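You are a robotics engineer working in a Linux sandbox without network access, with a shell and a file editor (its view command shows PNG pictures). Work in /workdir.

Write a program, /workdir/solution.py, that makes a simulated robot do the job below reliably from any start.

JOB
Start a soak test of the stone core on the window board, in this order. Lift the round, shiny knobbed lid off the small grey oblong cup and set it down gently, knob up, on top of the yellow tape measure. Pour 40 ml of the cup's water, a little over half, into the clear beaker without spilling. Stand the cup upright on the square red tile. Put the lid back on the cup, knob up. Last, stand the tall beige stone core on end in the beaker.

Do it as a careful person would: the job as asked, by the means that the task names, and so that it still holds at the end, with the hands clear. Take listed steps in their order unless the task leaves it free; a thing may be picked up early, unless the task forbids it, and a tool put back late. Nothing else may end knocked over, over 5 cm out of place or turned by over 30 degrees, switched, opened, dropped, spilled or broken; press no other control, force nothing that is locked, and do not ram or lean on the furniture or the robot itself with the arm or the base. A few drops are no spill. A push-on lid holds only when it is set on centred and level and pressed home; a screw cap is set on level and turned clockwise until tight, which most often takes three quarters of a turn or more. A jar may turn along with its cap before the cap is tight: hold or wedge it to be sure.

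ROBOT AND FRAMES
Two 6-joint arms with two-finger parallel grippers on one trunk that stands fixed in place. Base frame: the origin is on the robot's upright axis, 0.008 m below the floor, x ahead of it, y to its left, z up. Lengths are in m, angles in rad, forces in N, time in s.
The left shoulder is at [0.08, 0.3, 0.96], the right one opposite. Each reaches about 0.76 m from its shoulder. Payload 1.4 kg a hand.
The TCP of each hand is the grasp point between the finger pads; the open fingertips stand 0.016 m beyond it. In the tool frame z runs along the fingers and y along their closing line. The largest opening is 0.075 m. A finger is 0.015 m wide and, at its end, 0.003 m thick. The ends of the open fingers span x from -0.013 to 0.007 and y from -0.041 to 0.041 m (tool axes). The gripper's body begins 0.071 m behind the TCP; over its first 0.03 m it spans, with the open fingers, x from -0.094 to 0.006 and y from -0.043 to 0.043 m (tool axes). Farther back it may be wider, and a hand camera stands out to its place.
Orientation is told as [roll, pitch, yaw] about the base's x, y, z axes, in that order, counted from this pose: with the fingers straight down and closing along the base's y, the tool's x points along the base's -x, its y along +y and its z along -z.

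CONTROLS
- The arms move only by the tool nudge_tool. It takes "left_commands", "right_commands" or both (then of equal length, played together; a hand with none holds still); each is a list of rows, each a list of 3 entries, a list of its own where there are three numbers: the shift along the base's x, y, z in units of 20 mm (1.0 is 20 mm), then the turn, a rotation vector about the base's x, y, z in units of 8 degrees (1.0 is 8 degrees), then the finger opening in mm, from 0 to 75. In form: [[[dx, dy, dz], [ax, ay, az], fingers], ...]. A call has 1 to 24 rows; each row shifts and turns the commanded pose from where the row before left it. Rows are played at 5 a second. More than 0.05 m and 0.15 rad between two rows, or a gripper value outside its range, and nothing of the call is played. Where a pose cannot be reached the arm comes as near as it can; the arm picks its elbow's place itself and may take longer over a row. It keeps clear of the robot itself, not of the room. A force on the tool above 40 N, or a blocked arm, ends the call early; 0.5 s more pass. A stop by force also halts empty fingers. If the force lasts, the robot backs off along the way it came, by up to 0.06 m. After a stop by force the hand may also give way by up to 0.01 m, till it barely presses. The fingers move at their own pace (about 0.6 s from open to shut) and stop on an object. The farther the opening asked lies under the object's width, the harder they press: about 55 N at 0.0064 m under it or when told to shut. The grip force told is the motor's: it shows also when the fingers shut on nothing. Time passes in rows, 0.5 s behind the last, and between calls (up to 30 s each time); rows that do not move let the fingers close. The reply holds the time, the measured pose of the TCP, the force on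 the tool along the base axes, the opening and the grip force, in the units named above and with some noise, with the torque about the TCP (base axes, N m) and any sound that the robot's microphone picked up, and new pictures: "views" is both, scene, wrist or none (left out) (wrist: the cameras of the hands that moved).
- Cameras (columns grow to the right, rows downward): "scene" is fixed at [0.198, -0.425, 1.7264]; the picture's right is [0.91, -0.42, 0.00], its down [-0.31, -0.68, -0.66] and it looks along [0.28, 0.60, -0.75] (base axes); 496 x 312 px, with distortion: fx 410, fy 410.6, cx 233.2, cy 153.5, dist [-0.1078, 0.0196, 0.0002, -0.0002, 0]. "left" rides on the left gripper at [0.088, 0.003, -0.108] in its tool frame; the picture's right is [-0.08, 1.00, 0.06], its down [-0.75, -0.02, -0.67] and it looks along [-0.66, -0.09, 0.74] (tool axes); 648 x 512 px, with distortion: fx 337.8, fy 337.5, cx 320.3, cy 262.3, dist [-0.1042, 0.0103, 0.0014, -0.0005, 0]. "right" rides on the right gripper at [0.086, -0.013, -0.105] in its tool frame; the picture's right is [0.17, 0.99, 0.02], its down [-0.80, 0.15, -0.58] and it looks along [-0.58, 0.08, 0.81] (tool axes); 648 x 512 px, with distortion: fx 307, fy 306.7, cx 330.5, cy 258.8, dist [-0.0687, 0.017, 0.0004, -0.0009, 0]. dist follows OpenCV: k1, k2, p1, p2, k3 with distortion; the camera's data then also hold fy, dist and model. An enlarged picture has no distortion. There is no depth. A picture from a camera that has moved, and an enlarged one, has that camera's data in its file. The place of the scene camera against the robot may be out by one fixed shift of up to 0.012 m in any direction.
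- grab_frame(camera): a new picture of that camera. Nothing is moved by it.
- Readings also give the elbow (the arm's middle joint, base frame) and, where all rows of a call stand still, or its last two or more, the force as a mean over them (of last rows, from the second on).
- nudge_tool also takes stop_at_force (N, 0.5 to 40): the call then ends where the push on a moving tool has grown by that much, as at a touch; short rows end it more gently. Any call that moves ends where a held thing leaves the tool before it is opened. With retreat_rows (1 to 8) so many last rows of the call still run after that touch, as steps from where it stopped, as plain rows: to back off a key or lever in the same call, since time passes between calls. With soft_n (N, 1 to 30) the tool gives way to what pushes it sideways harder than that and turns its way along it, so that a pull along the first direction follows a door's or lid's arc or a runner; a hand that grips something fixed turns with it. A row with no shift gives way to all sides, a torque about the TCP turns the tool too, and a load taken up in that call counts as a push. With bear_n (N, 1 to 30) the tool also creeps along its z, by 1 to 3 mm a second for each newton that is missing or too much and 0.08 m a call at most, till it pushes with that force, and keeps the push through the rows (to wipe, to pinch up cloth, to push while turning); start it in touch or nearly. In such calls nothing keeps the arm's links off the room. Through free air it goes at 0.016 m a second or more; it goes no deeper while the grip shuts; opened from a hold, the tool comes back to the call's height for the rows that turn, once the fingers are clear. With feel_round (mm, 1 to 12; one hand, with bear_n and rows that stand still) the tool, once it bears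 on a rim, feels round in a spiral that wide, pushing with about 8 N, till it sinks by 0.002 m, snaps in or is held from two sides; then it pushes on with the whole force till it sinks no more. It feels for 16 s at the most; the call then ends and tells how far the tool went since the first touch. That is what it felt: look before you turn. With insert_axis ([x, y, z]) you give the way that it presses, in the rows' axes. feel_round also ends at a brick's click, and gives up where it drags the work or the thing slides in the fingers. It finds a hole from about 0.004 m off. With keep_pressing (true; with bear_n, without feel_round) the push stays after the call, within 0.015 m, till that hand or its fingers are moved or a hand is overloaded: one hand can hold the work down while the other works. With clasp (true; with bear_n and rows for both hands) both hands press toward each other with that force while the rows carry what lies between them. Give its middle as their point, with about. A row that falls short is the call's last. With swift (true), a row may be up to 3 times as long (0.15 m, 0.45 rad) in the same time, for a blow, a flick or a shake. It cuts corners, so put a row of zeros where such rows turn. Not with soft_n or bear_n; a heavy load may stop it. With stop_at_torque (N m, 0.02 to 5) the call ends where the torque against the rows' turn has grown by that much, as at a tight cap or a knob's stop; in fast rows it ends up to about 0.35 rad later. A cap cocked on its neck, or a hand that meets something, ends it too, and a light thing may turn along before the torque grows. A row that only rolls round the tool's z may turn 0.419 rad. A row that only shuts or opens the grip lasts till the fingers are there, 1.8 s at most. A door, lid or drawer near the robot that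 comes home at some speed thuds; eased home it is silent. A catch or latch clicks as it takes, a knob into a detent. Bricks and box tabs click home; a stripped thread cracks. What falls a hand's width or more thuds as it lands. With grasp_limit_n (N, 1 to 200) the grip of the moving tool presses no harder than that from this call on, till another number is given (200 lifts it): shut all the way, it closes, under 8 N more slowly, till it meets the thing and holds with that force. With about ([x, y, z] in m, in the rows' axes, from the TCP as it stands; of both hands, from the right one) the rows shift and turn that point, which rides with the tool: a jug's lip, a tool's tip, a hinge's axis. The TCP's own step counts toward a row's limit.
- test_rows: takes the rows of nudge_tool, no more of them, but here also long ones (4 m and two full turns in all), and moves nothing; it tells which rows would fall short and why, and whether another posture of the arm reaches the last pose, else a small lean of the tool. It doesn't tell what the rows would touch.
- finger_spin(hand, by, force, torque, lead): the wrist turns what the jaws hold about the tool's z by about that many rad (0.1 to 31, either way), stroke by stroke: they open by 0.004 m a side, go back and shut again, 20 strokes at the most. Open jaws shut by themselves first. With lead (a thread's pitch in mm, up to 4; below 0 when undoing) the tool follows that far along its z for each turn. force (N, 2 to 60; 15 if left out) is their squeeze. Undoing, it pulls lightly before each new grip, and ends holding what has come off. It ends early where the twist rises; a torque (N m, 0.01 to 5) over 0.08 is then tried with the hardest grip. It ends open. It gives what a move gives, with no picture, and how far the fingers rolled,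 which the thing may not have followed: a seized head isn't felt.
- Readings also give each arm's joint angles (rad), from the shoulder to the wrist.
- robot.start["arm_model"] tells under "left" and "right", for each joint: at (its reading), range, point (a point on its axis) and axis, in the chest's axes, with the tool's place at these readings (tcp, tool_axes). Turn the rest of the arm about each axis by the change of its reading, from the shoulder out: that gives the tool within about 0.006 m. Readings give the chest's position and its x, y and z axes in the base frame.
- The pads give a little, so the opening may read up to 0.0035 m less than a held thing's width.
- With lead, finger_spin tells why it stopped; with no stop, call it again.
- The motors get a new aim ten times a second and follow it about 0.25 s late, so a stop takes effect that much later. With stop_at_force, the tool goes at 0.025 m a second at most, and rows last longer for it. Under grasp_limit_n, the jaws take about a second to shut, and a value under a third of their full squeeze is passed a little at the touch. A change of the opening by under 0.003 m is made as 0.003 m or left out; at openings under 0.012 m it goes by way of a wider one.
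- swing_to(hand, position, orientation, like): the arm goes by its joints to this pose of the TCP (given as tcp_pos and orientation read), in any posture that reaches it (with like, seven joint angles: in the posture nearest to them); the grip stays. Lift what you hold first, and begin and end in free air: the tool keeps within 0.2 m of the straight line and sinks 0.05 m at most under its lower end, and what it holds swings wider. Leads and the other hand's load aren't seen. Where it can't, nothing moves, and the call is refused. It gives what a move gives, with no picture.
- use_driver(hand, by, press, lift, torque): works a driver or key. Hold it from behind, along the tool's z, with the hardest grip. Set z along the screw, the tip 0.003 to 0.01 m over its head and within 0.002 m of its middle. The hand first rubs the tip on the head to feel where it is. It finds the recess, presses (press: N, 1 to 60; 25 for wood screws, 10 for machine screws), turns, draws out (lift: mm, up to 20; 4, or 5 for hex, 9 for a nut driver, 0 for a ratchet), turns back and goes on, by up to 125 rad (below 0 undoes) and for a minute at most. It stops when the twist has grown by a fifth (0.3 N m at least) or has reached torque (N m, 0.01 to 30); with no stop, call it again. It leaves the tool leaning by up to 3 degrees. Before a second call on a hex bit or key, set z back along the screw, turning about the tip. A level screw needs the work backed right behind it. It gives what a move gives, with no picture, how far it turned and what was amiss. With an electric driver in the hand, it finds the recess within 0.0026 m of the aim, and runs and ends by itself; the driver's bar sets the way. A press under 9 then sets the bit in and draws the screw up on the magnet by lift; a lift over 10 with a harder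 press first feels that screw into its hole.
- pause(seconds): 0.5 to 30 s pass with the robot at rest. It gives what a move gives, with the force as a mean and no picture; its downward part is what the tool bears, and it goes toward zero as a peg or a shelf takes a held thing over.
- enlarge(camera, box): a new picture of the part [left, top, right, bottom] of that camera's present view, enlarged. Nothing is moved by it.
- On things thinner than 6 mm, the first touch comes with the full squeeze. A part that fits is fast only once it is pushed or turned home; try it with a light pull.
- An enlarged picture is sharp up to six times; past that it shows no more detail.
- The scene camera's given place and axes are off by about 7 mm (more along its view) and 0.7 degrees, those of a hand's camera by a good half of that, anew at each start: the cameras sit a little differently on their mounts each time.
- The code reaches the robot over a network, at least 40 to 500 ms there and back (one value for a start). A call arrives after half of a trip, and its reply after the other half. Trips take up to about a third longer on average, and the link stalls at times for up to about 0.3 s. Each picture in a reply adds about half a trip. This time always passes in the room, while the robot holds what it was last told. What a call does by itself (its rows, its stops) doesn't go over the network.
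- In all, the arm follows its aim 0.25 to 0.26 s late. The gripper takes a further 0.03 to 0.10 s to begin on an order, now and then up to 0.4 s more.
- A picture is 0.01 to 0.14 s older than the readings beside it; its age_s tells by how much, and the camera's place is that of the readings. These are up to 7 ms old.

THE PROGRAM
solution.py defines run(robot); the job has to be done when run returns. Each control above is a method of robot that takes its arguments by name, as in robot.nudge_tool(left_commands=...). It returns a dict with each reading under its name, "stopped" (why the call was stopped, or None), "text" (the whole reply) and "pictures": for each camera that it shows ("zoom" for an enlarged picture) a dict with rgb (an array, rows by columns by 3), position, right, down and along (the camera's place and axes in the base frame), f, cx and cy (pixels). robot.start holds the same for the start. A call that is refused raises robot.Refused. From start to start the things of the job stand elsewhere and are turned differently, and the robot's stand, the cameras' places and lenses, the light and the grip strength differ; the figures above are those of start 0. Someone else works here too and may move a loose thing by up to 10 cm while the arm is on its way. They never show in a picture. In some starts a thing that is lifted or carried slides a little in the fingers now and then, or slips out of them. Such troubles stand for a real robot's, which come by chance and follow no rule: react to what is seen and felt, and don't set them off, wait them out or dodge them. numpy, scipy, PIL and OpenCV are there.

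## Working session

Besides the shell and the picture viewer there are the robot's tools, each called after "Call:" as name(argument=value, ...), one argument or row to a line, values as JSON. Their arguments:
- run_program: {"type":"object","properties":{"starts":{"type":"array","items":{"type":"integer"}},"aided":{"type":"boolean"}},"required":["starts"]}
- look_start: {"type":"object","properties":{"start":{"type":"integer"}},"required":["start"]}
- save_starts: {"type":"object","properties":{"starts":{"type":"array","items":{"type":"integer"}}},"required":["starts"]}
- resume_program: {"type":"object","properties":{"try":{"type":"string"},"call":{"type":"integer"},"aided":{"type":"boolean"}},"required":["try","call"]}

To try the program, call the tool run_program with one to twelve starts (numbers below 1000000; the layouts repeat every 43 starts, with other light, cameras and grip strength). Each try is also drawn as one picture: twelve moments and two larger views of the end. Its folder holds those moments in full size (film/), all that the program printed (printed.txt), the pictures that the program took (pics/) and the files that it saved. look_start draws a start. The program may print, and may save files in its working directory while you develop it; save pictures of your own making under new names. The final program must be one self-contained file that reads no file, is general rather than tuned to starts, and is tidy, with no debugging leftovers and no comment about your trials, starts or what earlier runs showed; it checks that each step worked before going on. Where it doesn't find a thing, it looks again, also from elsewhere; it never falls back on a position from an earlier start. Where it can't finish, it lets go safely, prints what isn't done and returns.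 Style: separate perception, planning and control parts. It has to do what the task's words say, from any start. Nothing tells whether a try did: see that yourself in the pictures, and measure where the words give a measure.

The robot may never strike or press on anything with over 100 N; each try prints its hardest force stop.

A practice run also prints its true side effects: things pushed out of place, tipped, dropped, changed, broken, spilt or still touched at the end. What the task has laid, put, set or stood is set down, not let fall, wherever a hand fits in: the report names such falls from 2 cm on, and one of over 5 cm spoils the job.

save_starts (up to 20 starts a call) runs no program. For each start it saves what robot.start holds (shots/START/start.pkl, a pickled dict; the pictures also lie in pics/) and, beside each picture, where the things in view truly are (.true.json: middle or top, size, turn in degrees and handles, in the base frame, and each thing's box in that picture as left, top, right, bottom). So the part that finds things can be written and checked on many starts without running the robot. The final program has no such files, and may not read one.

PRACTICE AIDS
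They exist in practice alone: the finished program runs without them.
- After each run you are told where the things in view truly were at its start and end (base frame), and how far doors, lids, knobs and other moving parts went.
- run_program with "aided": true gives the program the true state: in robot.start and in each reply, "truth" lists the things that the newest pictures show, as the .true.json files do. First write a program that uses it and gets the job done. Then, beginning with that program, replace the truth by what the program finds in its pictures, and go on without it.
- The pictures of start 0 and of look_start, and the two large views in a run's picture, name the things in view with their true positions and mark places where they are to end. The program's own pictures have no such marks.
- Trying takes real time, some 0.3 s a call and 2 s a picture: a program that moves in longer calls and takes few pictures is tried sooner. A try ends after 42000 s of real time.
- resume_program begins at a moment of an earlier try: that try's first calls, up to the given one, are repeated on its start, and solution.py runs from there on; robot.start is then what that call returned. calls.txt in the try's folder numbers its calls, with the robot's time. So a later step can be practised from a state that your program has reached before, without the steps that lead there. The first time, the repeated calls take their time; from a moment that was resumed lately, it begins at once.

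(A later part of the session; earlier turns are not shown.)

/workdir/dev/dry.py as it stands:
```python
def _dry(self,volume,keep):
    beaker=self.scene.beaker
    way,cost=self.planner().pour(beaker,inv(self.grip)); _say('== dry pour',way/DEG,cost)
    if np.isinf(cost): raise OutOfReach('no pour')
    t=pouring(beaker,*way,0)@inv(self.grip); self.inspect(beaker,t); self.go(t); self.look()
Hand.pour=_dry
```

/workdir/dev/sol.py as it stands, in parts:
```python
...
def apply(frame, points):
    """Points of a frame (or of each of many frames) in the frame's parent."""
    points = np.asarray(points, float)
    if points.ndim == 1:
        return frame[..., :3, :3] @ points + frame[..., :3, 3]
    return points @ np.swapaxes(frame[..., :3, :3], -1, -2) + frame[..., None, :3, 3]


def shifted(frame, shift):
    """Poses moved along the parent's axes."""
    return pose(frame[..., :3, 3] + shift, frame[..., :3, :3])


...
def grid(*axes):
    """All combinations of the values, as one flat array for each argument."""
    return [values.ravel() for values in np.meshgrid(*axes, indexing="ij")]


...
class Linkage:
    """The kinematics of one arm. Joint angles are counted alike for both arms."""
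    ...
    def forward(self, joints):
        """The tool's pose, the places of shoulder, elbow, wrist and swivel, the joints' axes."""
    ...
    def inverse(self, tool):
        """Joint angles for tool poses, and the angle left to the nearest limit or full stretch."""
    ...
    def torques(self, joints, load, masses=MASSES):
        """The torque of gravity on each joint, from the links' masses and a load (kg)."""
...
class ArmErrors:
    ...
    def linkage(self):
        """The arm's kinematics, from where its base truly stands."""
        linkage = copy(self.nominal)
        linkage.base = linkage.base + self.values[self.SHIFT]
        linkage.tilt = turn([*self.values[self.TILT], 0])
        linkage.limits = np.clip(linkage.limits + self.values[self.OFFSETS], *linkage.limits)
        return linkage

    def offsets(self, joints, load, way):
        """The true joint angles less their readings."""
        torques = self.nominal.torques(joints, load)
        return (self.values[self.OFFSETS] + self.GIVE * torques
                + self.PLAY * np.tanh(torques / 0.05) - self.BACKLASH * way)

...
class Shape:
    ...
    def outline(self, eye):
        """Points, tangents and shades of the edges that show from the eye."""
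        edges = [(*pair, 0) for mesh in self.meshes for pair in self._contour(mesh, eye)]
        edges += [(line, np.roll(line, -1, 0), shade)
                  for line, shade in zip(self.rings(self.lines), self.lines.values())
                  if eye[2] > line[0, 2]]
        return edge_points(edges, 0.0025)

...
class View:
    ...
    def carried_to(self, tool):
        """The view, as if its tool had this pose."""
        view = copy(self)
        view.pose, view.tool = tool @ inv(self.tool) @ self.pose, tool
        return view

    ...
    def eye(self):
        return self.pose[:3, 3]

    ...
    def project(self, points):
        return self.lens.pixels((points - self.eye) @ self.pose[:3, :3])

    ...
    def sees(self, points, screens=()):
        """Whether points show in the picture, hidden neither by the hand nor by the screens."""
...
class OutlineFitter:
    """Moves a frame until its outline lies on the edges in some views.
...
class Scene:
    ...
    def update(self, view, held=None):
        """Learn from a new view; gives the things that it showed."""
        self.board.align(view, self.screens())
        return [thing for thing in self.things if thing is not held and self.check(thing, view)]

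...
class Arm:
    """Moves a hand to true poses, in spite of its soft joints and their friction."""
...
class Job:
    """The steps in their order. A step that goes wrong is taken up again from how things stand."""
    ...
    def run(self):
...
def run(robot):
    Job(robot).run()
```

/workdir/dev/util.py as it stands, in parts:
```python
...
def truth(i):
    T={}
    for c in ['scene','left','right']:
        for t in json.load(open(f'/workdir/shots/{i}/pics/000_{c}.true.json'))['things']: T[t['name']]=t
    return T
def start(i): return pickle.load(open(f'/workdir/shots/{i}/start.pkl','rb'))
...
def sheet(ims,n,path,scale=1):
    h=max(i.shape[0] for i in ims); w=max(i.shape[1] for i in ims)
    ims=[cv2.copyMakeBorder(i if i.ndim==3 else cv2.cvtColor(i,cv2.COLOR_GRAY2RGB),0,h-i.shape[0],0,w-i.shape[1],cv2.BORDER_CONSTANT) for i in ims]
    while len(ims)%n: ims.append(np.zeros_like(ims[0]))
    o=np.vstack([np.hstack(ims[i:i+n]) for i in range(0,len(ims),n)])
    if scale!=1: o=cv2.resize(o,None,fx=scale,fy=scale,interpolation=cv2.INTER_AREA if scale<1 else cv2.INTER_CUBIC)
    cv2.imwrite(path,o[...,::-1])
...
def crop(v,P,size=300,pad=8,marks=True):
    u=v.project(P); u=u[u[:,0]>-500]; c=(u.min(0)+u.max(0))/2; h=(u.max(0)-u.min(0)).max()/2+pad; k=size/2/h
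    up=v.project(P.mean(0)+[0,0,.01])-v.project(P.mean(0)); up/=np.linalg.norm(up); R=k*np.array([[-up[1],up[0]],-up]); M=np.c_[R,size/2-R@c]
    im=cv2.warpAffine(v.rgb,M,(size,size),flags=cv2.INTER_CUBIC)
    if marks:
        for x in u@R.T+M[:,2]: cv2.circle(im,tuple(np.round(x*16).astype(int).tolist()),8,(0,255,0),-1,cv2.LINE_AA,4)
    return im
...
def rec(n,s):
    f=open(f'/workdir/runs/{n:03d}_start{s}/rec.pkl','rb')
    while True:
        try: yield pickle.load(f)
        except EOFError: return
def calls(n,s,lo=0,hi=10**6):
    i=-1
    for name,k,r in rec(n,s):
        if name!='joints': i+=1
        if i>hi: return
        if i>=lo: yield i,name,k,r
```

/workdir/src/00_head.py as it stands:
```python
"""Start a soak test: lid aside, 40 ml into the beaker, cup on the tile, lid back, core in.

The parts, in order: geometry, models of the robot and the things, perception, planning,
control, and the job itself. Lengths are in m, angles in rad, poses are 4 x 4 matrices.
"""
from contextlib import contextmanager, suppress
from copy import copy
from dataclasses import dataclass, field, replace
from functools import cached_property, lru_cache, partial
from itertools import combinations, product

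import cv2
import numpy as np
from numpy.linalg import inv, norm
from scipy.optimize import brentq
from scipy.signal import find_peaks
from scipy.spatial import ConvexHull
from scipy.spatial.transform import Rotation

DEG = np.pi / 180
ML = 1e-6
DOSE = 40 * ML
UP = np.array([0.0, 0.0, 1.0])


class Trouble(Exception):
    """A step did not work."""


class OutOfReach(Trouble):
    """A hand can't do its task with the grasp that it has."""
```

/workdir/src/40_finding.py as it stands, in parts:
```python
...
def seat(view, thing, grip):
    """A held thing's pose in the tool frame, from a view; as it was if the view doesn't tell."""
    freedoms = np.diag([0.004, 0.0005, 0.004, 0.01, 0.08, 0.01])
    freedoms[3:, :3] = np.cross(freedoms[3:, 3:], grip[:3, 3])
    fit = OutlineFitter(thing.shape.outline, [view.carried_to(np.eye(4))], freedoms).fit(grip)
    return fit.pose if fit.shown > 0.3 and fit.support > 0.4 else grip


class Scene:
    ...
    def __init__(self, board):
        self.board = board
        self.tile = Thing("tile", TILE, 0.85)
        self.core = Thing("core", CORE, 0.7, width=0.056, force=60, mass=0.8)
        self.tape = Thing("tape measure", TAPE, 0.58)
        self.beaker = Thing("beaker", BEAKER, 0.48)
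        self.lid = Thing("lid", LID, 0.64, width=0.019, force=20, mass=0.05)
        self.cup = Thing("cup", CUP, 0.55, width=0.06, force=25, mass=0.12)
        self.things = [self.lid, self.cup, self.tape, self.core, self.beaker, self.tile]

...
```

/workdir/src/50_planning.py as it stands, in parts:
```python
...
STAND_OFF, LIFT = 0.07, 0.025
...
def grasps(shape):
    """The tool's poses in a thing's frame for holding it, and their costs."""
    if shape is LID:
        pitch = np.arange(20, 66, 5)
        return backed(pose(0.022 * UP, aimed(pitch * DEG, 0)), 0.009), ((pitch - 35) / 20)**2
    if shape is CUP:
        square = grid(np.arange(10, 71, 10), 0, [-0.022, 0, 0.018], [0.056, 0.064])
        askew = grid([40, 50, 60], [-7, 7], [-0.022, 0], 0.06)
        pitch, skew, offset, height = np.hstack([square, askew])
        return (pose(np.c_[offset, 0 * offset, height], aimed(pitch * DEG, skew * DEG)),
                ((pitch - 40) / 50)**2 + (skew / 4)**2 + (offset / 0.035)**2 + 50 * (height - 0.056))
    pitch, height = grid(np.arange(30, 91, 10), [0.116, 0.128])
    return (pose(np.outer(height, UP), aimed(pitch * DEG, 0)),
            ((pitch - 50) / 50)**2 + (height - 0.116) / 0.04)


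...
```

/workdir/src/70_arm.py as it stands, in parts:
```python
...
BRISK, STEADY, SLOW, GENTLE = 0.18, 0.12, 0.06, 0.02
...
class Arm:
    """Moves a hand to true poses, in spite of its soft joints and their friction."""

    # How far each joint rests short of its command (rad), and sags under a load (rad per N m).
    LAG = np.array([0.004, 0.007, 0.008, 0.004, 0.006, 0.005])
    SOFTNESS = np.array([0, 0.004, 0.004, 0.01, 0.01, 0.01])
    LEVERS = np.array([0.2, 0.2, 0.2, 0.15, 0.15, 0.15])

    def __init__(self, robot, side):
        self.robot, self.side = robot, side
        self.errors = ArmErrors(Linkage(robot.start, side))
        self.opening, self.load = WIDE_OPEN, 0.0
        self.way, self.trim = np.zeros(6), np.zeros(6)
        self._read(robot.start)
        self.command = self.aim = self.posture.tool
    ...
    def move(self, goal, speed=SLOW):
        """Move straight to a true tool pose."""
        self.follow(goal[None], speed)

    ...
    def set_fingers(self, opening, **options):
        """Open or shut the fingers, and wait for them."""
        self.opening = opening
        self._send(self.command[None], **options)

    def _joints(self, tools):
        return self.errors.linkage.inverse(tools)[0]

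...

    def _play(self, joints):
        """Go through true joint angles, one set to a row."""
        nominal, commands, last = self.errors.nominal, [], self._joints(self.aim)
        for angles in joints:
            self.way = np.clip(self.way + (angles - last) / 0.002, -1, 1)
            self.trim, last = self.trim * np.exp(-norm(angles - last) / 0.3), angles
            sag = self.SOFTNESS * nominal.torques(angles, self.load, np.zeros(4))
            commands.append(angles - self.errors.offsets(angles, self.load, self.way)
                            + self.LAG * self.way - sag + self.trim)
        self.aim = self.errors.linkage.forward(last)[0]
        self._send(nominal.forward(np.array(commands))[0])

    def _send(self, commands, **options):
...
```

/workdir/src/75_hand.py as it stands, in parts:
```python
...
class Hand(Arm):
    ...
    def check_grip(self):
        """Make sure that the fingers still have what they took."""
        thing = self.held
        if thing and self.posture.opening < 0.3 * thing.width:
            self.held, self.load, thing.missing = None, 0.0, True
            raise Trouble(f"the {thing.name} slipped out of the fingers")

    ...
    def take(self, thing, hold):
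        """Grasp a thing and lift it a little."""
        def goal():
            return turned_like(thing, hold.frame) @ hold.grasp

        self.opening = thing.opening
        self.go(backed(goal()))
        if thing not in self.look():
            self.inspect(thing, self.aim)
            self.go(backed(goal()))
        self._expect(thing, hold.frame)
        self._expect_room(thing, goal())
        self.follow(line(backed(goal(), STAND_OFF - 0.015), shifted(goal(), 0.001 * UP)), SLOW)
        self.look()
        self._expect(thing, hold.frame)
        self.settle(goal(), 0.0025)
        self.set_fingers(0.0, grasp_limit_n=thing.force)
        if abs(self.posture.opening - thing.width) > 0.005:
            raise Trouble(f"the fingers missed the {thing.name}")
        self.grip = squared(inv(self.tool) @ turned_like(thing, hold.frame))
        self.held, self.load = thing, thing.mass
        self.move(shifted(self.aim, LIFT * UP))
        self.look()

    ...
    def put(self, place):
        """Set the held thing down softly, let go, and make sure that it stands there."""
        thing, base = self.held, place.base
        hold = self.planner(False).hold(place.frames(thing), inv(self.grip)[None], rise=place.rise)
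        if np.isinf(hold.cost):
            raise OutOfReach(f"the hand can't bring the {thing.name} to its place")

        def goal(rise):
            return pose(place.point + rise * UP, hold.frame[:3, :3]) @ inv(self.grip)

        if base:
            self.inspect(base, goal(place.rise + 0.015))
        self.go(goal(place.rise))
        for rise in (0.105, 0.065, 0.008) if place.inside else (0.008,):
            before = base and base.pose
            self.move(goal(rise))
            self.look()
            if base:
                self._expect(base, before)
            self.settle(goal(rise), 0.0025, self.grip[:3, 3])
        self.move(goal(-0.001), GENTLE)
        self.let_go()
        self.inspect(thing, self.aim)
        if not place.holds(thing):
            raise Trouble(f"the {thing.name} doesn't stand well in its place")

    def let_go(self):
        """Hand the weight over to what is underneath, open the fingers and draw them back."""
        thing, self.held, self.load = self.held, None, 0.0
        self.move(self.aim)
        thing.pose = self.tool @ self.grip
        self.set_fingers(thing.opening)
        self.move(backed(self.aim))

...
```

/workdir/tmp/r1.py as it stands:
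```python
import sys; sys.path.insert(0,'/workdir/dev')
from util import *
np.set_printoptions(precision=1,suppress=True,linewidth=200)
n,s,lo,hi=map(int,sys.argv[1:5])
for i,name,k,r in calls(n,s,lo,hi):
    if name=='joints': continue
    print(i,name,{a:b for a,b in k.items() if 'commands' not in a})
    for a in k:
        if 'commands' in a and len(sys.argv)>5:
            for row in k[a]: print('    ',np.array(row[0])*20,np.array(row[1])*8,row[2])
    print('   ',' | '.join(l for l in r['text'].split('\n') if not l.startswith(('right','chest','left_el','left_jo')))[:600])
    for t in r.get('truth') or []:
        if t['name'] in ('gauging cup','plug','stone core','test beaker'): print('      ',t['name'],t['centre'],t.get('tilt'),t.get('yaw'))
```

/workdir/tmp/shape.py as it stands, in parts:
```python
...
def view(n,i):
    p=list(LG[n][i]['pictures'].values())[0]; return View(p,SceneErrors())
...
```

```bash
cd /workdir && cat > tmp/r2.py <<'E'
import sys; sys.path.insert(0,'/workdir/dev')
from util import *; from sol import *
np.set_printoptions(precision=1,suppress=True,linewidth=200)
D=[]
for n,s in eval(sys.argv[1]):
    L={sd:Linkage(start(s%43),sd) for sd in('left','right')}
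    for i,name,k,r in calls(n,s):
        if name=='joints':
            k.update(s=s,i=i,tq=L[k['side']].torques(k['read'],1.0,np.zeros(4)),own=L[k['side']].torques(k['read'],0),f=last[k['side']+'_wrist_force'],z=last[k['side']+'_tcp_pos'][2]); D.append(k)
        elif name=='nudge_tool':
            last=r
            if 'sound' in r['text'] or 'thud' in r['text'] or 'heard' in r['text']: print(s,i,r['text'][-300:])
pickle.dump(D,open('tmp/J.pkl','wb'))
F=[d for d in D if d['load']==0 and d['n']>3]
E=np.array([d['read']-d['cmd'] for d in F])*1000; W=np.array([d['way'] for d in F]); O=np.array([d['own'] for d in F])
for j in range(6):
    A=np.c_[W[:,j],np.ones(len(W))]; c=np.linalg.lstsq(A,E[:,j],rcond=None)[0]; print(j,c,(E[:,j]-A@c).std())
for d in D:
    if d['load']>.5 and d['n']>3: print(d['s'],d['i'],'%.3f'%d['z'],(d['read']-d['cmd']+Arm.LAG*d['way'])*1000,d['tq'],d['way'],d['f'])
E
python3 tmp/r2.py "[(10,s) for s in (2,7,19,27)]" | cut -c1-200 | head -60
```

```text
0 [-4.   0.6] 3.571759446630367
1 [-7.2  1.4] 4.687371921490514
2 [-8.1 -2. ] 6.0775053397992735
3 [-6.8  1.9] 5.289257326886295
4 [-5.5  0.7] 4.219711015871435
5 [-4.  -0.1] 3.4146559584275025
7 91 0.993 [  4.1  30.6  21.5 103.2  12.9   4.8] [0.  5.5 4.1 1.6 0.  0. ] [ 1. -1. -1.  1.  1.  1.] [-5.7, 2.4, -7.2]
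7 93 0.990 [ 13.5  20.8  15.7 110.2   6.8   8.7] [ 0.   2.5  4.1  1.6 -0.1  0. ] [ 1. -1.  1. -1.  1.  1.] [0.9, -2.8, -0.3]
7 95 1.065 [  0.7  21.3  50.5 143.7 -11.2  -1.5] [ 0.   4.1  3.7  1.3 -0.   0. ] [-1.  1. -1.  1. -1. -1.] [-4.6, 1.2, -7.5]
7 99 1.001 [ -3.2  27.8  22.2 110.9  -6.    3.4] [ 0.   2.6  3.8  1.4 -0.1  0. ] [-1.  -1.   1.  -1.   0.2  0.4] [2.6, 0.0, -2.9]
7 101 1.074 [ 8.2 30.4 31.5 95.5  5.6 10. ] [ 0.   2.6  3.7  1.4 -0.1  0. ] [-0.1  1.  -1.   1.   0.9  0.9] [-2.1, 0.6, -10.2]
7 102 1.001 [  7.2  29.   22.8 109.9   1.9   5.8] [ 0.   2.8  3.8  1.4 -0.1  0. ] [ 1.  1.  1. -1.  1.  1.] [-0.7, 0.2, -3.9]
7 104 1.062 [  1.6  26.3  38.6 194.4 -13.4   1. ] [ 0.   4.2  3.6  1.2 -0.   0. ] [-1.  1. -1.  1. -1. -1.] [-14.2, 3.8, -12.2]
7 108 0.999 [  1.8  24.4  25.2 112.6   1.2   5.6] [ 0.   2.7  3.9  1.4 -0.1  0. ] [-1.  -1.   1.  -1.   0.2  0.4] [3.0, -0.3, -4.3]
7 110 1.060 [  1.6  21.9  39.6 202.5 -10.8  -1.9] [ 0.   4.2  3.8  1.4 -0.   0. ] [-1.  1. -1.  1. -1. -1.] [-11.6, 1.4, -8.8]
7 114 0.992 [  5.3  16.2  16.9 115.    1.    7. ] [ 0.   2.7  4.   1.6 -0.1  0. ] [-1.  -1.   1.  -1.  -0.   0.3] [1.1, 0.9, -1.5]
7 116 1.064 [  4.3  23.7  26.4 188.9  -1.8  -1.2] [ 0.   4.2  4.   1.5 -0.1  0. ] [-1.  1. -1.  1. -1. -1.] [-12.6, 1.9, -9.9]
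7 120 0.994 [  8.2  28.4  28.9 115.3   7.    8.8] [ 0.   2.3  4.1  1.6 -0.1  0. ] [-1.  -1.   1.  -1.  -0.2  0.3] [1.5, 1.1, -3.8]
7 122 1.059 [  3.2  21.9  27.6 200.5  -4.7  -3.1] [ 0.   4.3  4.2  1.7 -0.1  0. ] [-1.  1. -1. -1. -1. -1.] [-10.0, 2.3, -6.9]
7 126 1.054 [-0.6 24.9 10.8 -9.7 -9.2 -5.1] [ 0.   2.1  2.6  0.2  0.  -0. ] [ 1.  1. -1.  1. -1. -1.] [0.0, -1.7, -6.7]
19 91 1.008 [ 3.3 34.1 24.1 78.8 12.1  3.4] [ 0.   5.2  4.2  1.8  0.2 -0. ] [ 1. -1. -1.  1.  1.  1.] [-3.8, 2.1, -7.8]
19 93 1.006 [ 1.7 35.5 14.6 85.  45.5  0.4] [ 0.   3.2  3.6  1.2  0.7 -0. ] [-1. -0.  1. -1. -1. -1.] [1.0, -4.4, -3.9]
19 95 1.089 [ 1.2 39.2 26.9 97.6  5.4  0.7] [ 0.   4.3  3.9  1.5  0.1 -0. ] [ 1.  1. -1.  1.  1.  1.] [-10.2, 3.8, -14.0]
19 99 1.023 [ -3.1  16.6  23.9  71.4 -45.    5.3] [ 0.   1.8  3.5  1.1 -0.5 -0. ] [ 1. -1.  1. -1.  1.  1.] [0.9, 0.6, -3.4]
19 101 1.018 [ -0.7  33.5  26.7 101.6   1.3  -0.4] [ 0.   3.2  3.9  1.4  0.1 -0. ] [-1.  1. -1. -1. -1. -1.] [-2.8, 1.7, -10.0]
19 103 1.087 [-0.5 27.7 37.  84.6  2.9  0.5] [ 0.   3.2  3.9  1.5  0.1 -0. ] [-0.3  1.  -1.   1.  -0.5 -0.6] [-3.1, 1.8, -10.4]
19 104 1.047 [-3.6 26.6 27.4 97.3 -2.5 -3.8] [ 0.   2.4  3.8  1.4  0.1 -0. ] [-1. -1.  1. -1. -1. -1.] [2.8, 0.1, -4.6]
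19 106 1.069 [ -0.7  25.6  33.6  77.1 -27.5   1. ] [ 0.   2.5  3.7  1.3 -0.3 -0. ] [ 1.  1. -1.  1.  1.  1.] [-3.0, -1.5, -13.5]
19 108 1.015 [ 1.8 28.8 37.1 96.5  8.7 -0.1] [ 0.   3.5  3.9  1.4  0.1 -0. ] [-1.  1. -1. -1. -1. -1.] [-4.1, 2.8, -11.8]
19 110 1.085 [  2.5  39.   26.9 112.7  -0.7   2.3] [ 0.   4.6  3.8  1.4  0.  -0. ] [-1.  1. -1.  1.  1.  1.] [-7.9, 4.8, -13.3]
19 114 1.016 [-1.5 37.5 26.1 98.5  0.3 -3.7] [ 0.   3.5  3.9  1.4  0.1 -0. ] [ 0.4 -1.   1.  -1.  -1.  -1. ] [7.3, -2.2, -3.2]
19 116 1.086 [ 3.2 29.4 37.1 83.8  4.5 -0.4] [ 0.   3.6  3.9  1.5  0.1 -0. ] [ 0.9  1.  -1.   1.  -0.6 -0.7] [-4.3, 1.8, -10.5]
19 117 1.018 [-1.  33.2 26.4 98.1  1.6 -4.4] [ 0.   3.8  3.9  1.4  0.1 -0. ] [-1.  1.  1. -1. -1. -1.] [-3.6, 1.8, -8.1]
19 119 1.087 [ 4.1 34.1 40.6 89.2  9.6 -0.6] [ 0.   4.9  3.8  1.5  0.2 -0. ] [-1.  1. -1.  1. -1. -1.] [-7.2, 5.6, -11.5]
19 123 1.012 [  3.4  39.3  27.6 101.4  11.9   4. ] [ 0.   3.8  3.9  1.5  0.1 -0. ] [ 0.3 -0.8  1.  -1.   0.4  0.5] [6.2, -2.9, -3.1]
19 125 1.085 [ 3.7 32.4 36.5 88.5 11.1  4. ] [ 0.   3.8  3.9  1.5  0.1 -0. ] [ 0.9  1.  -1.   1.   0.9  0.9] [-7.9, 2.3, -14.0]
19 126 1.054 [ 2.5 23.8 18.3 11.   6.4  5.3] [ 0.   2.2  2.7  0.3  0.1 -0. ] [ 1. -1.  1.  1.  1.  1.] [4.7, -2.0, -5.4]
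27 89 1.012 [ 0.5 36.7 23.6 72.  -5.6 -3.3] [ 0.   5.9  4.2  1.8 -0.1  0. ] [-0.5  1.  -1.   1.  -0.5 -0.7] [-5.8, 7.0, -6.5]
27 101 1.016 [ 2.1 26.  30.3 80.7  3.5  2.2] [ 0.   5.4  4.2  1.7  0.1 -0. ] [ 1. -1. -1.  1.  1.  1.] [-6.5, 5.8, -7.6]
27 114 1.011 [ 1.6 34.3 37.1 57.8 -1.2  0.7] [ 0.   4.5  4.2  1.8 -0.1  0. ] [-0.3 -1.  -1.   1.  -0.4 -0.6] [-1.1, 0.0, -6.8]
27 116 1.010 [  4.6  25.1  22.2  94.  -12.6  10.9] [ 0.   3.4  4.1  1.6 -0.3 -0. ] [ 1.  1.  1. -1.  1.  1.] [2.6, 0.4, 1.0]
27 118 1.090 [ 2.2 26.7 48.6 97.9  5.1 -0.4] [ 0.   4.3  3.9  1.5  0.  -0. ] [-1.  1. -1.  1. -1. -1.] [-5.4, 2.6, -12.1]
27 122 1.015 [  2.   33.7  28.   96.  -16.5   6. ] [ 0.   3.5  3.9  1.4 -0.2  0. ] [ 1.  1.  1. -1.  1.  1.] [1.7, 0.2, -4.8]
27 124 1.095 [  3.2  29.5  35.7  89.  -16.6   5.2] [ 0.   3.5  3.8  1.4 -0.2  0. ] [ 0.9  1.  -1.   1.   0.9  0.9] [-5.2, -0.5, -11.7]
27 125 1.015 [  1.6  29.   30.9  98.7 -15.9  -0.5] [ 0.   3.8  3.9  1.4 -0.2  0. ] [-1.  1.  1. -1. -1. -1.] [0.0, 1.7, -3.9]
27 127 1.095 [ 3.4 32.4 40.  95.9  6.8  2.9] [ 0.   4.6  3.8  1.5  0.  -0. ] [-1.  1. -1.  1. -1. -1.] [-5.5, 3.8, -11.6]
27 131 1.015 [  1.8  37.2  26.5  94.6 -16.    2.3] [ 0.   3.8  3.9  1.4 -0.2  0. ] [ 1.  1.  1. -1.  1.  1.] [2.9, -2.1, -1.5]
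27 133 1.095 [  4.2  29.8  38.   86.7 -11.4   5.8] [ 0.   3.8  3.8  1.4 -0.2  0. ] [ 1.  1. -1.  1.  1.  1.] [-4.1, -1.5, -11.4]
27 134 1.059 [ 4.  14.2 22.1 -7.6  1.6  6.8] [ 0.   2.1  2.7  0.3  0.  -0. ] [ 1. -1.  1.  1. -1. -1.] [3.6, -0.3, -3.7]
```

```bash
cd /workdir && cat > tmp/r3.py <<'E'
import sys; sys.path.insert(0,'/workdir/dev')
from util import *; from sol import *
np.set_printoptions(precision=2,suppress=True,linewidth=200)
D=pickle.load(open('tmp/J.pkl','rb')); S=np.array([.0125]*3+[.1]*3)
for L in (.05,.12,.8):
    for s in (2,7,19,27):
        m=[((S*d['tq'])@(d['read']-d['cmd']+Arm.LAG*d['way']))/((S*d['tq'])@(S*d['tq'])) for d in D if d['load']==L and d['s']==s and d['n']>3]
        print(L,s,np.array(m[:14]))
E
python3 tmp/r3.py; awk '/take cup/{f=1} /take core/{f=0} f' runs/010_start19/trace.txt | cut -c1-190
```

```text
0.05 2 [0.05 0.08 0.09 0.1  0.02]
0.05 7 [-0.    0.07  0.12  0.11  0.1   0.1   0.13  0.08  0.11  0.1 ]
0.05 19 [0.05 0.08 0.1  0.1  0.1  0.05 0.04 0.14 0.11]
0.05 27 [0.04 0.09 0.09 0.11 0.07 0.08 0.1  0.05 0.15 0.14]
0.12 2 [0.19 0.02]
0.12 7 [0.17 0.13 0.21 0.19 0.17 0.17 0.14]
0.12 19 [0.17 0.13 0.16 0.15 0.12 0.15 0.14]
0.12 27 [0.16 0.3  0.14 0.2  0.18 0.13 0.16]
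0.8 2 []
0.8 7 [0.59 0.64 1.03 0.77 0.7  0.76 1.37 0.77 1.31 0.69 1.11 0.71 1.04 0.34]
0.8 19 [0.46 0.69 0.66 0.67 0.7  0.6  0.67 0.62 0.68 0.75 0.68 0.6  0.66 0.62]
0.8 27 [0.42 0.46 0.38 0.57 0.68 0.68 0.65 0.68 0.66 0.67 0.63 0.3 ]
[40 76s] >> left take cup cpu 14
[41 80s]    mv l 6 at [333 -34 966] err [ 0.1  0.8 -1.6] [0.6 0.3 0.1] open 75.0
[42 80s]    look +cup 100/87 [-0.1 -0.1 -0.2] +core 54/97 [ 1.4 -0.1  0.1] +beak 100/78 [-1.9 -0.3  0.9]
[42 80s]      vs truth cup [-15 -10   4] core [-13 -12   4] beak [-16 -11   5]
[43 84s]    mv l 8 at [385 -45 922] err [-1.1  0.5  1.6] [ 0.1  0.1 -0.1] open 75.0
[44 84s]    look +cup 100/93 [-0.5 -0.4 -0.2] +core 36/97 [-2.1  0.6  0. ] +beak 87/84 [0.7 0.5 0.4]
[44 84s]      vs truth cup [-16 -11   4] core [-15 -12   4] beak [-15 -11   5]
[45 85s]    mv l 1 at [385 -45 921] err [ 1.3 -0.7  1.1] [-0.2 -0.3  0. ] open 75.0
[46 87s]    mv l 1 at [385 -45 921] err [ 0.7 -1.1  0.5] [-0.2 -0.1 -0.3] open 58.7
[47 89s]    mv l 5 at [385 -45 946] err [-0.5  1.9 -9.2] [ 1.4  1.2 -0.2] open 58.7
[48 89s]    look H:cup 100/91 [-0.3 -0.1 -0.1][-0.1 -1.3 -0. ] .core 21/96 [ 0.2 -0.  -0. ] +beak 91/77 [0.3 0.  0.4]
[48 89s]      vs truth beak [-15 -11   5] cup [-17  -9   6] tilt 1.2/2
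[48 89s] == dry pour [45. 40.  0.] 2.0624257710252176
[48 89s] >> left inspect beaker cpu 15
[49 91s]    mv l 5 at [360  -5 989] err [-1.   0.9 -6.4] [ 1.1  0.9 -0. ] open 58.7
[50 91s]    look H:cup 100/90 [-0.2 -0.1 -0.1][ 0.  -0.2 -0.1] +beak 95/81 [-0.3 -0.2  0.7]
[50 91s]      vs truth beak [-15 -11   5] cup [-16 -10   5] tilt 0.8/2
[51 95s]    mv l 9 at [ 408   44 1022] err [-3.   0.9 -5.6] [ 0.7  1.4 -0.3] open 58.7
[52 95s]    look H:cup 100/91 [ 2.3 -0.2  0.7][-0.2  3.7 -0.1] +core 59/96 [ 0.2 -1.  -0.4] +beak 45/85 [-0.3 -0.1  0.4]
[52 95s]      vs truth core [-15 -13   4] beak [-15 -11   5] cup [-14 -10   3] tilt 4.9/3
[52 95s] >> left put cpu 15
[52 95s] >> left inspect tile cpu 15
[53 100s]    mv l 19 at [347 298 981] err [-4.6 -0.8 -3.2] [ 0.1  1.4 -0.2] open 58.7
[54 100s]      align True [0.2 0.8 0.6] [ 0.1 -0.1  0.2]
[54 100s]    look H:cup 100/93 [-1.7  0.2 -0.6][ 0.2 -3.1  0. ] +lid 35/79 [ 0.6 -3.   0. ] +tape 31/56 [ 1.3  2.2 -0.1] .core 46/65 [ 5.  -6.8 -0.5] +beak 84/75 [0.1 0.1 0.5] +tile 60/95 [-
[54 100s]      vs truth lid [-12 -11   4] tape [-20  -2   4] beak [-15 -11   5] tile [-11 -10   5] cup [-12 -10   3] tilt 1.8/3
[55 103s]    mv l 7 at [454 298 967] err [-5.   1.4 -6.6] [ 0.2  1.6 -0.2] open 58.7
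[56 105s]    mv l 4 at [454 298 950] err [-4.1  1.1 -5. ] [ 0.2  1.6 -0.2] open 58.7
[57 105s]    look H:cup 100/93 [-0.4  0.2  0.1][-0.3 -0.5 -0.1] +beak 35/79 [ 1.6 -2.  -0.5] +tile 46/95 [-0.3 -1.2  0.3]
[57 105s]      vs truth beak [-14 -13   4] tile [-11 -12   5] cup [-12 -12   5] tilt 1.2/2
[58 107s]    mv l 1 at [453 297 949] err [ 0.4 -2.  -0.7] [-0.3 -0.  -0.2] open 58.7
[59 109s]    mv l 5 at [453 297 940] err [ 0.9 -2.7  2. ] [-0.4 -0.1 -0.2] open 58.7
[59 109s] >> left let_go cpu 16
[60 110s]    mv l 3 at [453 297 940] err [ 1.9 -2.5  2.1] [-0.5 -0.7 -0.3] open 58.7
[61 111s]    mv l 1 at [453 297 940] err [ 1.9 -2.8  1.9] [-0.3 -0.6 -0.1] open 74.7
[62 114s]    mv l 8 at [401 297 986] err [ 1.8 -3.5  0.2] [-0.7 -0.2 -0.5] open 74.7
[62 114s] >> left inspect cup cpu 16
[63 116s]    mv l 3 at [ 376  295 1002] err [ 2.1 -3.1  1.6] [-0.7 -0.1 -0.3] open 74.7
[64 116s]    look +cup 100/97 [-0.2 -0.2  0.2] +core 49/72 [ 0.4 -0.8 -0.9] +beak 91/83 [-1.1  1.7  0.5] +tile 53/93 [-0.5  1.   0.6]
[64 116s]      vs truth cup [-11 -11   4] core [-15 -14   3] beak [-15 -11   5] tile [-12 -11   5]
[64 116s] >> left measure_water cpu 16
[65 118s]    mv l 5 at [ 378  295 1052] err [ 1.  -2.6  0.4] [-0.6 -0.  -0.3] open 74.7
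[66 118s]    look +lid 39/81 [-1.7  1.5  0.1] +cup 100/96 [ 0.1  0.2 -0.1] +core 67/88 [-1.4  1.3  0. ] +beak 100/85 [ 0.5 -0.5  0. ] +tile 54/86 [0.6 0.1 0.7]
[66 118s]      vs truth lid [-14  -9   4] cup [-11 -11   4] core [-16 -12   4] beak [-14 -12   4] tile [-11 -11   5]
[67 118s] == water 71.3
[67 118s] == move left lid to cup pitch 30 cost 3.0
[67 118s] >> left take lid cpu 17
[68 123s]    mv l 8 at [ 302  138 1009] err [0.1 0.2 0.4] [0.1 0.2 0.4] open 40.6
[69 123s]    look +lid 100/78 [ 1.2 -0.1 -0.2] +cup 49/84 [-0.5  0.1  0.3] +tape 52/70 [-1.1 -2.5  0.2] +core 61/91 [-0.7  0.5  0.1] +beak 66/89 [0.2 0.3 0.2] +tile 39/95 [1.4 0.1 0. ]
[69 123s]      vs truth lid [-13  -9   4] cup [-11 -11   4] tape [-21  -5   4] core [-17 -12   4] beak [-14 -12   5] tile [-10 -10   4]
[70 126s]    mv l 8 at [334 120 949] err [ 0.1 -0.3  0.9] [-0.1  0.2 -0.2] open 40.6
[71 126s]    look +lid 96/82 [ 0.  -0.  -0.1] +tape 46/65 [ 1.  -0.9 -0.4] +core 44/91 [ 1.  -0.7 -0.5] +beak 46/70 [-0.1 -0.   0.5] +tile 39/97 [ 0.2 -0.1 -0. ]
[71 126s]      vs truth lid [-13  -9   4] tape [-20  -6   4] core [-16 -13   4] beak [-14 -12   5] tile [ -9 -11   4]
[72 129s]    mv l 1 at [334 120 949] err [ 0.7  0.2 -1. ] [ 0.1  0.3 -0.2] open 19.2
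[73 131s]    mv l 5 at [334 120 974] err [ 0.  -0.1 -1.5] [ 0.3  0.7 -0.2] open 19.2
[74 131s]    look H:lid 93/80 [-0.7 -0.1  0.6][-0.3 -0.6  0.2] +tape 71/49 [-0.6  0.8 -0. ] .core 25/84 [ 1.1 -1.5  0. ] +beak 39/88 [0.2 0.1 0.3] +tile 37/95 [ 0.1  0.  -0. ]
[74 131s]      vs truth tape [-21  -5   4] beak [-14 -12   5] tile [ -9 -11   4] lid [-12 -11   4] tilt 0.4/0
[74 131s] >> left put cpu 18
[74 131s] >> left inspect cup cpu 18
[75 134s]    mv l 8 at [ 406  195 1023] err [-0.2 -0.2 -0.8] [0.2 0.3 0.1] open 19.2
[76 134s]    look H:lid 94/75 [ 0.6  0.1 -1. ][ 0.3  1.4 -0.3] +cup 100/92 [ 0.1  0.  -0.1] .tape 34/97 [ 6.2 -3.8  0.1] +core 100/80 [ 0.1 -0.2 -0.2] +beak 100/82 [-0.1 -0.2 -0.1] +tile 41/
[76 134s]      vs truth cup [-11 -11   4] core [-16 -13   4] beak [-14 -12   4] tile [-10 -11   4] lid [-11 -10   4] tilt 0.8/0
[77 137s]    mv l 7 at [ 449  294 1014] err [ 0.7 -1.6  1.1] [-0.1  0.1  0.1] open 19.2
[78 139s]    mv l 4 at [449 294 997] err [-0.5 -1.1  1.1] [-0.2  0.7  0. ] open 19.2
[79 139s]    look H:lid 94/76 [-0.   0.   0.1][-0.3 -0.   0.2] +cup 53/91 [-0.8 -0.3  0.8] +beak 50/80 [-0.5 -0.2  0.2] +tile 39/92 [-1.5 -0.1  1. ]
[79 139s]      vs truth cup [-12 -11   5] beak [-15 -12   5] tile [-11 -11   5] lid [-10 -11   5] tilt 0.7/0
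[80 141s]    mv l 5 at [448 294 989] err [-0.5 -0.5  0.9] [-0.3  0.5  0. ] open 19.2
[80 141s] >> left let_go cpu 18
[81 143s]    mv l 3 at [448 294 989] err [-0.5 -0.6  0.9] [-0.2  0.2  0. ] open 19.2
[82 144s]    mv l 1 at [448 294 989] err [-0.5 -0.7  0.5] [-0.1  0.2 -0. ] open 41.3
[83 147s]    mv l 8 at [ 413  294 1049] err [ 1.6 -0.9 -0.5] [-0.2  0.4 -0. ] open 41.3
[83 147s] >> left inspect lid cpu 18
[84 147s]    look +lid 100/81 [ 0.1 -0.2  0.1] +cup 76/86 [ 0.5 -0.   0.4] .core 39/52 [-1.   1.2 -0.2] +beak 88/73 [-0.  -0.   0.1] +tile 44/91 [ 0.5 -0.1  0.6]
[84 147s]      vs truth lid [-10 -11   4] cup [-11 -11   4] beak [-15 -12   5] tile [-11 -11   5]
[84 147s] == move left core to beaker pitch 60 cost 0.6
```

```bash
cd /workdir && cat >> dev/util.py <<'E'
class Replay:
    """feeds a run's recorded replies to a (slightly) changed program"""
    Refused=KeyError
    def __init__(s,n,st,stop=10**6): s.it=((a,b,c) for a,b,c in rec(n,st) if a!='joints'); s.start=next(s.it)[2]; s.n=0; s.stop=stop; s.truth={}
    def __getattr__(s,name):
        def call(**k):
            if s.n>=s.stop: raise StopIteration
            a,b,c=next(s.it); s.n+=1; assert a==name,(s.n,a,name)
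            s.truth.update({t['name']:t for t in c.get('truth') or []})
            return c
        return call
E
ls runs/010_start19/ | head; cat > tmp/r4.py <<'E'
import sys; sys.path.insert(0,'/workdir/dev')
from util import *; import sol; from sol import *
def _say(*a): pass
exec(open('dev/dry.py').read())
R=Replay(10,19,58); ims=[]; st=sol.seat; S=[]
def seat(v,t,g):
    r=st(v,t,g)
    if t.name=='cup':
        w=v.carried_to(np.eye(4)); X=apply(r,t.shape.outline(apply(inv(r),w.eye))[0]); X=X[w.sees(X)]; ims.append(crop(w,X,620)); S.append((v,g,r))
    return r
sol.seat=seat
try: Job(R).run()
except StopIteration: pass
sheet(ims[:4],2,'tmp/a.png'); pickle.dump(S,open('tmp/seat.pkl','wb'))
E
OMP_NUM_THREADS=1 python3 tmp/r4.py
```

```text
calls.txt
film
film.png
pics
printed.txt
rec.pkl
solution.py
trace.txt
Done: find the things
Done: set the lid on the tape measure
```

View /workdir/tmp/a.png

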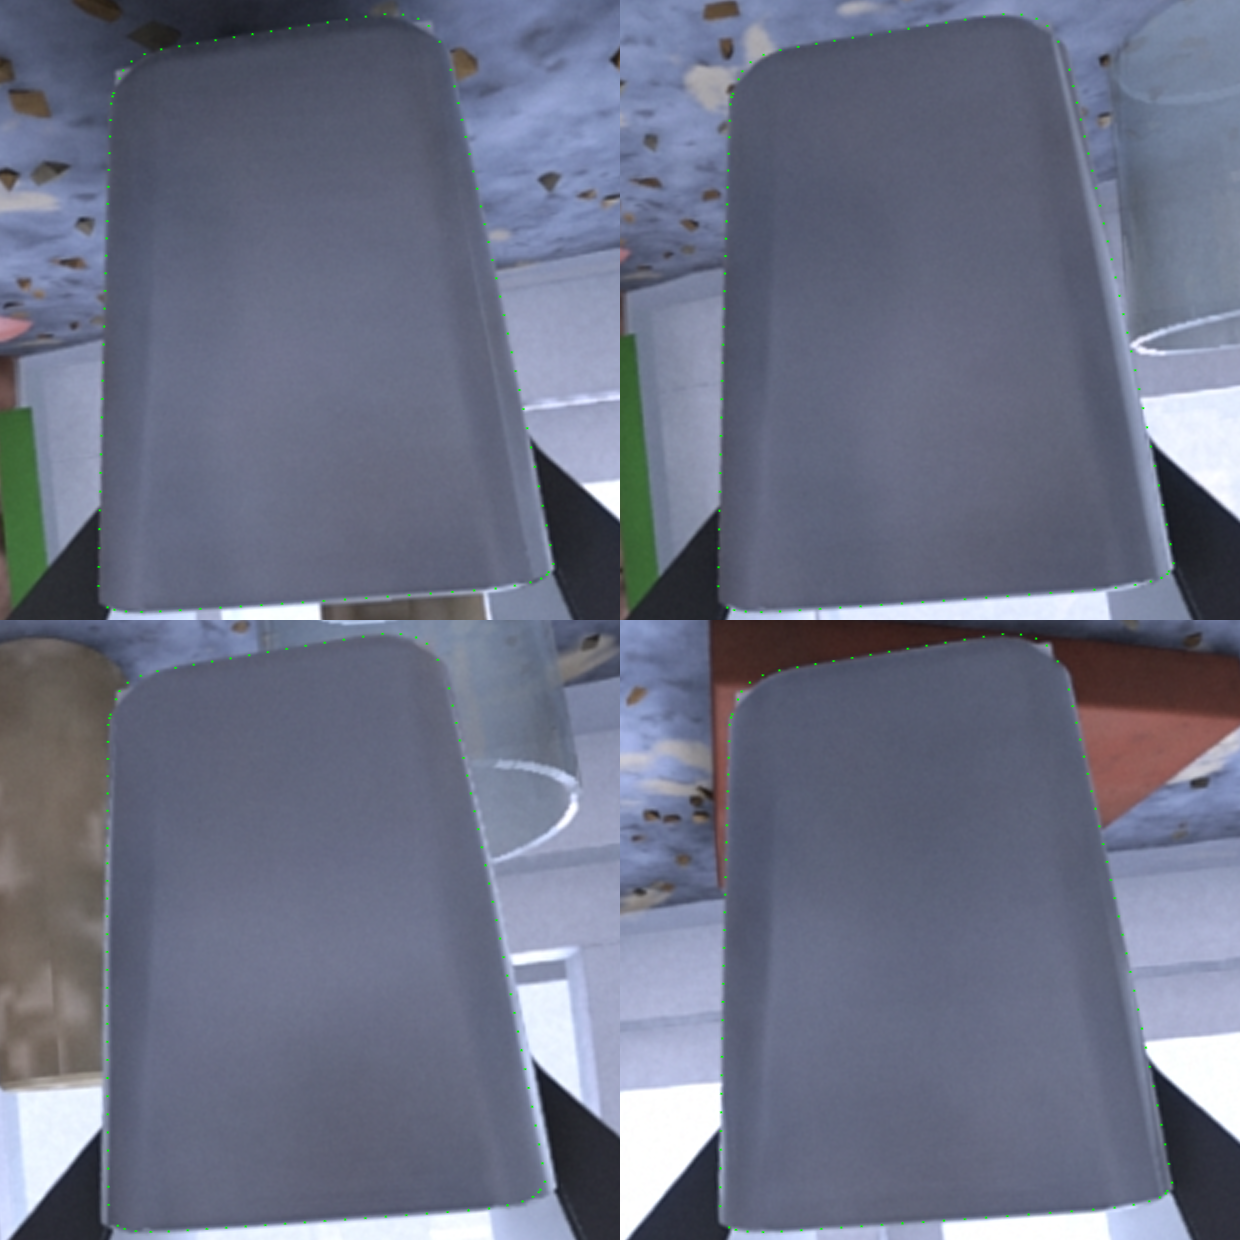

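```bash
cd /workdir
python3 - <<'E'
import re
def sub(f,a,b,c=1):
    s=open(f).read(); assert a in s,(f,a); open(f,'w').write(s.replace(a,b) if c==0 else s.replace(a,b,c))
open('dev/ed.py','w').write('''def sub(f,a,b):
    import glob
    f=glob.glob('/workdir/src/'+f+'*')[0] if '/' not in f else f
    s=open(f).read(); assert s.count(a)==1,(f,s.count(a),a); open(f,'w').write(s.replace(a,b))
''')
f='src/70_arm.py'
sub(f,'''    # How far each joint rests short of its command (rad), and sags under a load (rad per N m).
    LAG = np.array([0.004, 0.007, 0.008, 0.004, 0.006, 0.005])
    SOFTNESS = np.array([0, 0.004, 0.004, 0.01, 0.01, 0.01])
''','''    # How far each joint sags under a load (rad per N m), and rests short of its command: always
    # (rad), and besides by a share of its sag.
    SOFTNESS = np.array([0.0125] * 3 + [0.1] * 3)
    LAG = np.array([0.004, 0.007, 0.008, 0.006, 0.0055, 0.004])
    DRAG = np.array([0, 0.12, 0.16, 0.05, 0.05, 0])
''')
sub(f,'''        self.opening = opening
        self._send(self.command[None], **options)
''','''        self.opening, joints = opening, self.posture.joints
        still = self.errors.nominal.forward(joints - self.load * self._sag(joints))[0]
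        self._send(still[None], **options)

    def bear(self, load):
        """Take up a load (kg) on the spot, or hand it over."""
        loads = np.linspace(self.load, load, 2 + int(abs(load - self.load) / 0.2))[1:]
        self.load = load
        self._play([self._joints(self.aim)] * len(loads), loads)

    def weigh(self):
        """Work out the load from how far the joints give."""
        joints = self.posture.joints
        given = joints - self.errors.nominal.inverse(self.command)[0] + self.LAG * self.way
        sag = self._sag(joints) - self.DRAG * abs(self._sag(joints)) * self.way
        self.load = max(given @ sag / (sag @ sag), 0)

    def _sag(self, joints):
        return self.SOFTNESS * self.errors.nominal.torques(joints, 1.0, np.zeros(4))
''')
sub(f,'''    def _play(self, joints):
        """Go through true joint angles, one set to a row."""
        nominal, commands, last = self.errors.nominal, [], self._joints(self.aim)
        for angles in joints:
''','''    def _play(self, joints, loads=()):
        """Go through true joint angles, one set to a row."""
        commands, last = [], self._joints(self.aim)
        for angles, load in zip_longest(joints, loads, fillvalue=self.load):
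''')
sub(f,'''            sag = self.SOFTNESS * nominal.torques(angles, self.load, np.zeros(4))
            commands.append(angles - self.errors.offsets(angles, self.load, self.way)
                            + self.LAG * self.way - sag + self.trim)
        self.aim = self.errors.linkage.forward(last)[0]
        self._send(nominal.forward(np.array(commands))[0])
''','''            sag = load * self._sag(angles)
            commands.append(angles - self.errors.offsets(angles, load, self.way) - sag
                            + (self.LAG + self.DRAG * abs(sag)) * self.way + self.trim)
        self.aim = self.errors.linkage.forward(last)[0]
        self._send(self.errors.nominal.forward(np.array(commands))[0])
''')
sub('src/00_head.py','import combinations, product','import combinations, product, zip_longest')
f='src/75_hand.py'
sub(f,'''        self.held, self.load = thing, thing.mass
        self.move(shifted(self.aim, LIFT * UP))
''','''        self.held = thing
        self.bear(thing.mass)
        self.move(shifted(self.aim, LIFT * UP))
        self.weigh()
''')
sub(f,'''        thing, self.held, self.load = self.held, None, 0.0
        self.move(self.aim)
''','''        thing, self.held = self.held, None
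        self.bear(0.0)
''')
sub(f,'goal(-0.001), GENTLE','goal(-0.003), GENTLE')
sub(f,'self.posture.opening < 0.3 * thing.width','self.posture.opening < thing.width - 0.012')
f='src/40_finding.py'
sub(f,'''    fit = OutlineFitter(thing.shape.outline, [view.carried_to(np.eye(4))], freedoms).fit(grip)
    return fit.pose if fit.shown > 0.3 and fit.support > 0.4 else grip
''','''    view = view.carried_to(np.eye(4))
    fit = OutlineFitter(thing.shape.outline, [view], freedoms).fit(grip)
    points = thing.shape.outline(apply(inv(grip), view.eye))[0]
    shift = view.project(apply(fit.pose, points)) - view.project(apply(grip, points))
    return fit.pose if fit.support > 0.4 and norm(np.median(shift, 0)) > 3 else grip
''')
sub(f,'''from a view; as it was if the view doesn't tell."""''','''as it was, unless a view shows that it slid."""''')
sub(f,"in the tool frame, as it was","in the tool frame: as it was")
sub(f,'force=60, mass=0.8','force=60, mass=0.68'); sub(f,'force=20, mass=0.05','force=40, mass=0.09'); sub(f,'force=25, mass=0.12','force=45, mass=0.16')
f='src/50_planning.py'
sub(f,'''        square = grid(np.arange(10, 71, 10), 0, [-0.022, 0, 0.018], [0.056, 0.064])
        askew = grid([40, 50, 60], [-7, 7], [-0.022, 0], 0.06)
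        pitch, skew, offset, height = np.hstack([square, askew])
''','''        square = grid(np.arange(10, 71, 10), 0, [-0.02, -0.003, 0.014], [0.056, 0.064])
        askew = grid([40, 50, 60], [-7, 7], [-0.02, 0], 0.06)
        pitch, skew, offset, height = np.hstack([square, askew])
        lever = offset - (0.071 - height) * np.tan(pitch * DEG)
''')
sub(f,'(offset / 0.035)**2','(lever / 0.025)**2')
E
python3 dev/build.py dev/spy.py dev/dry.py
```

```text
(no output)
```

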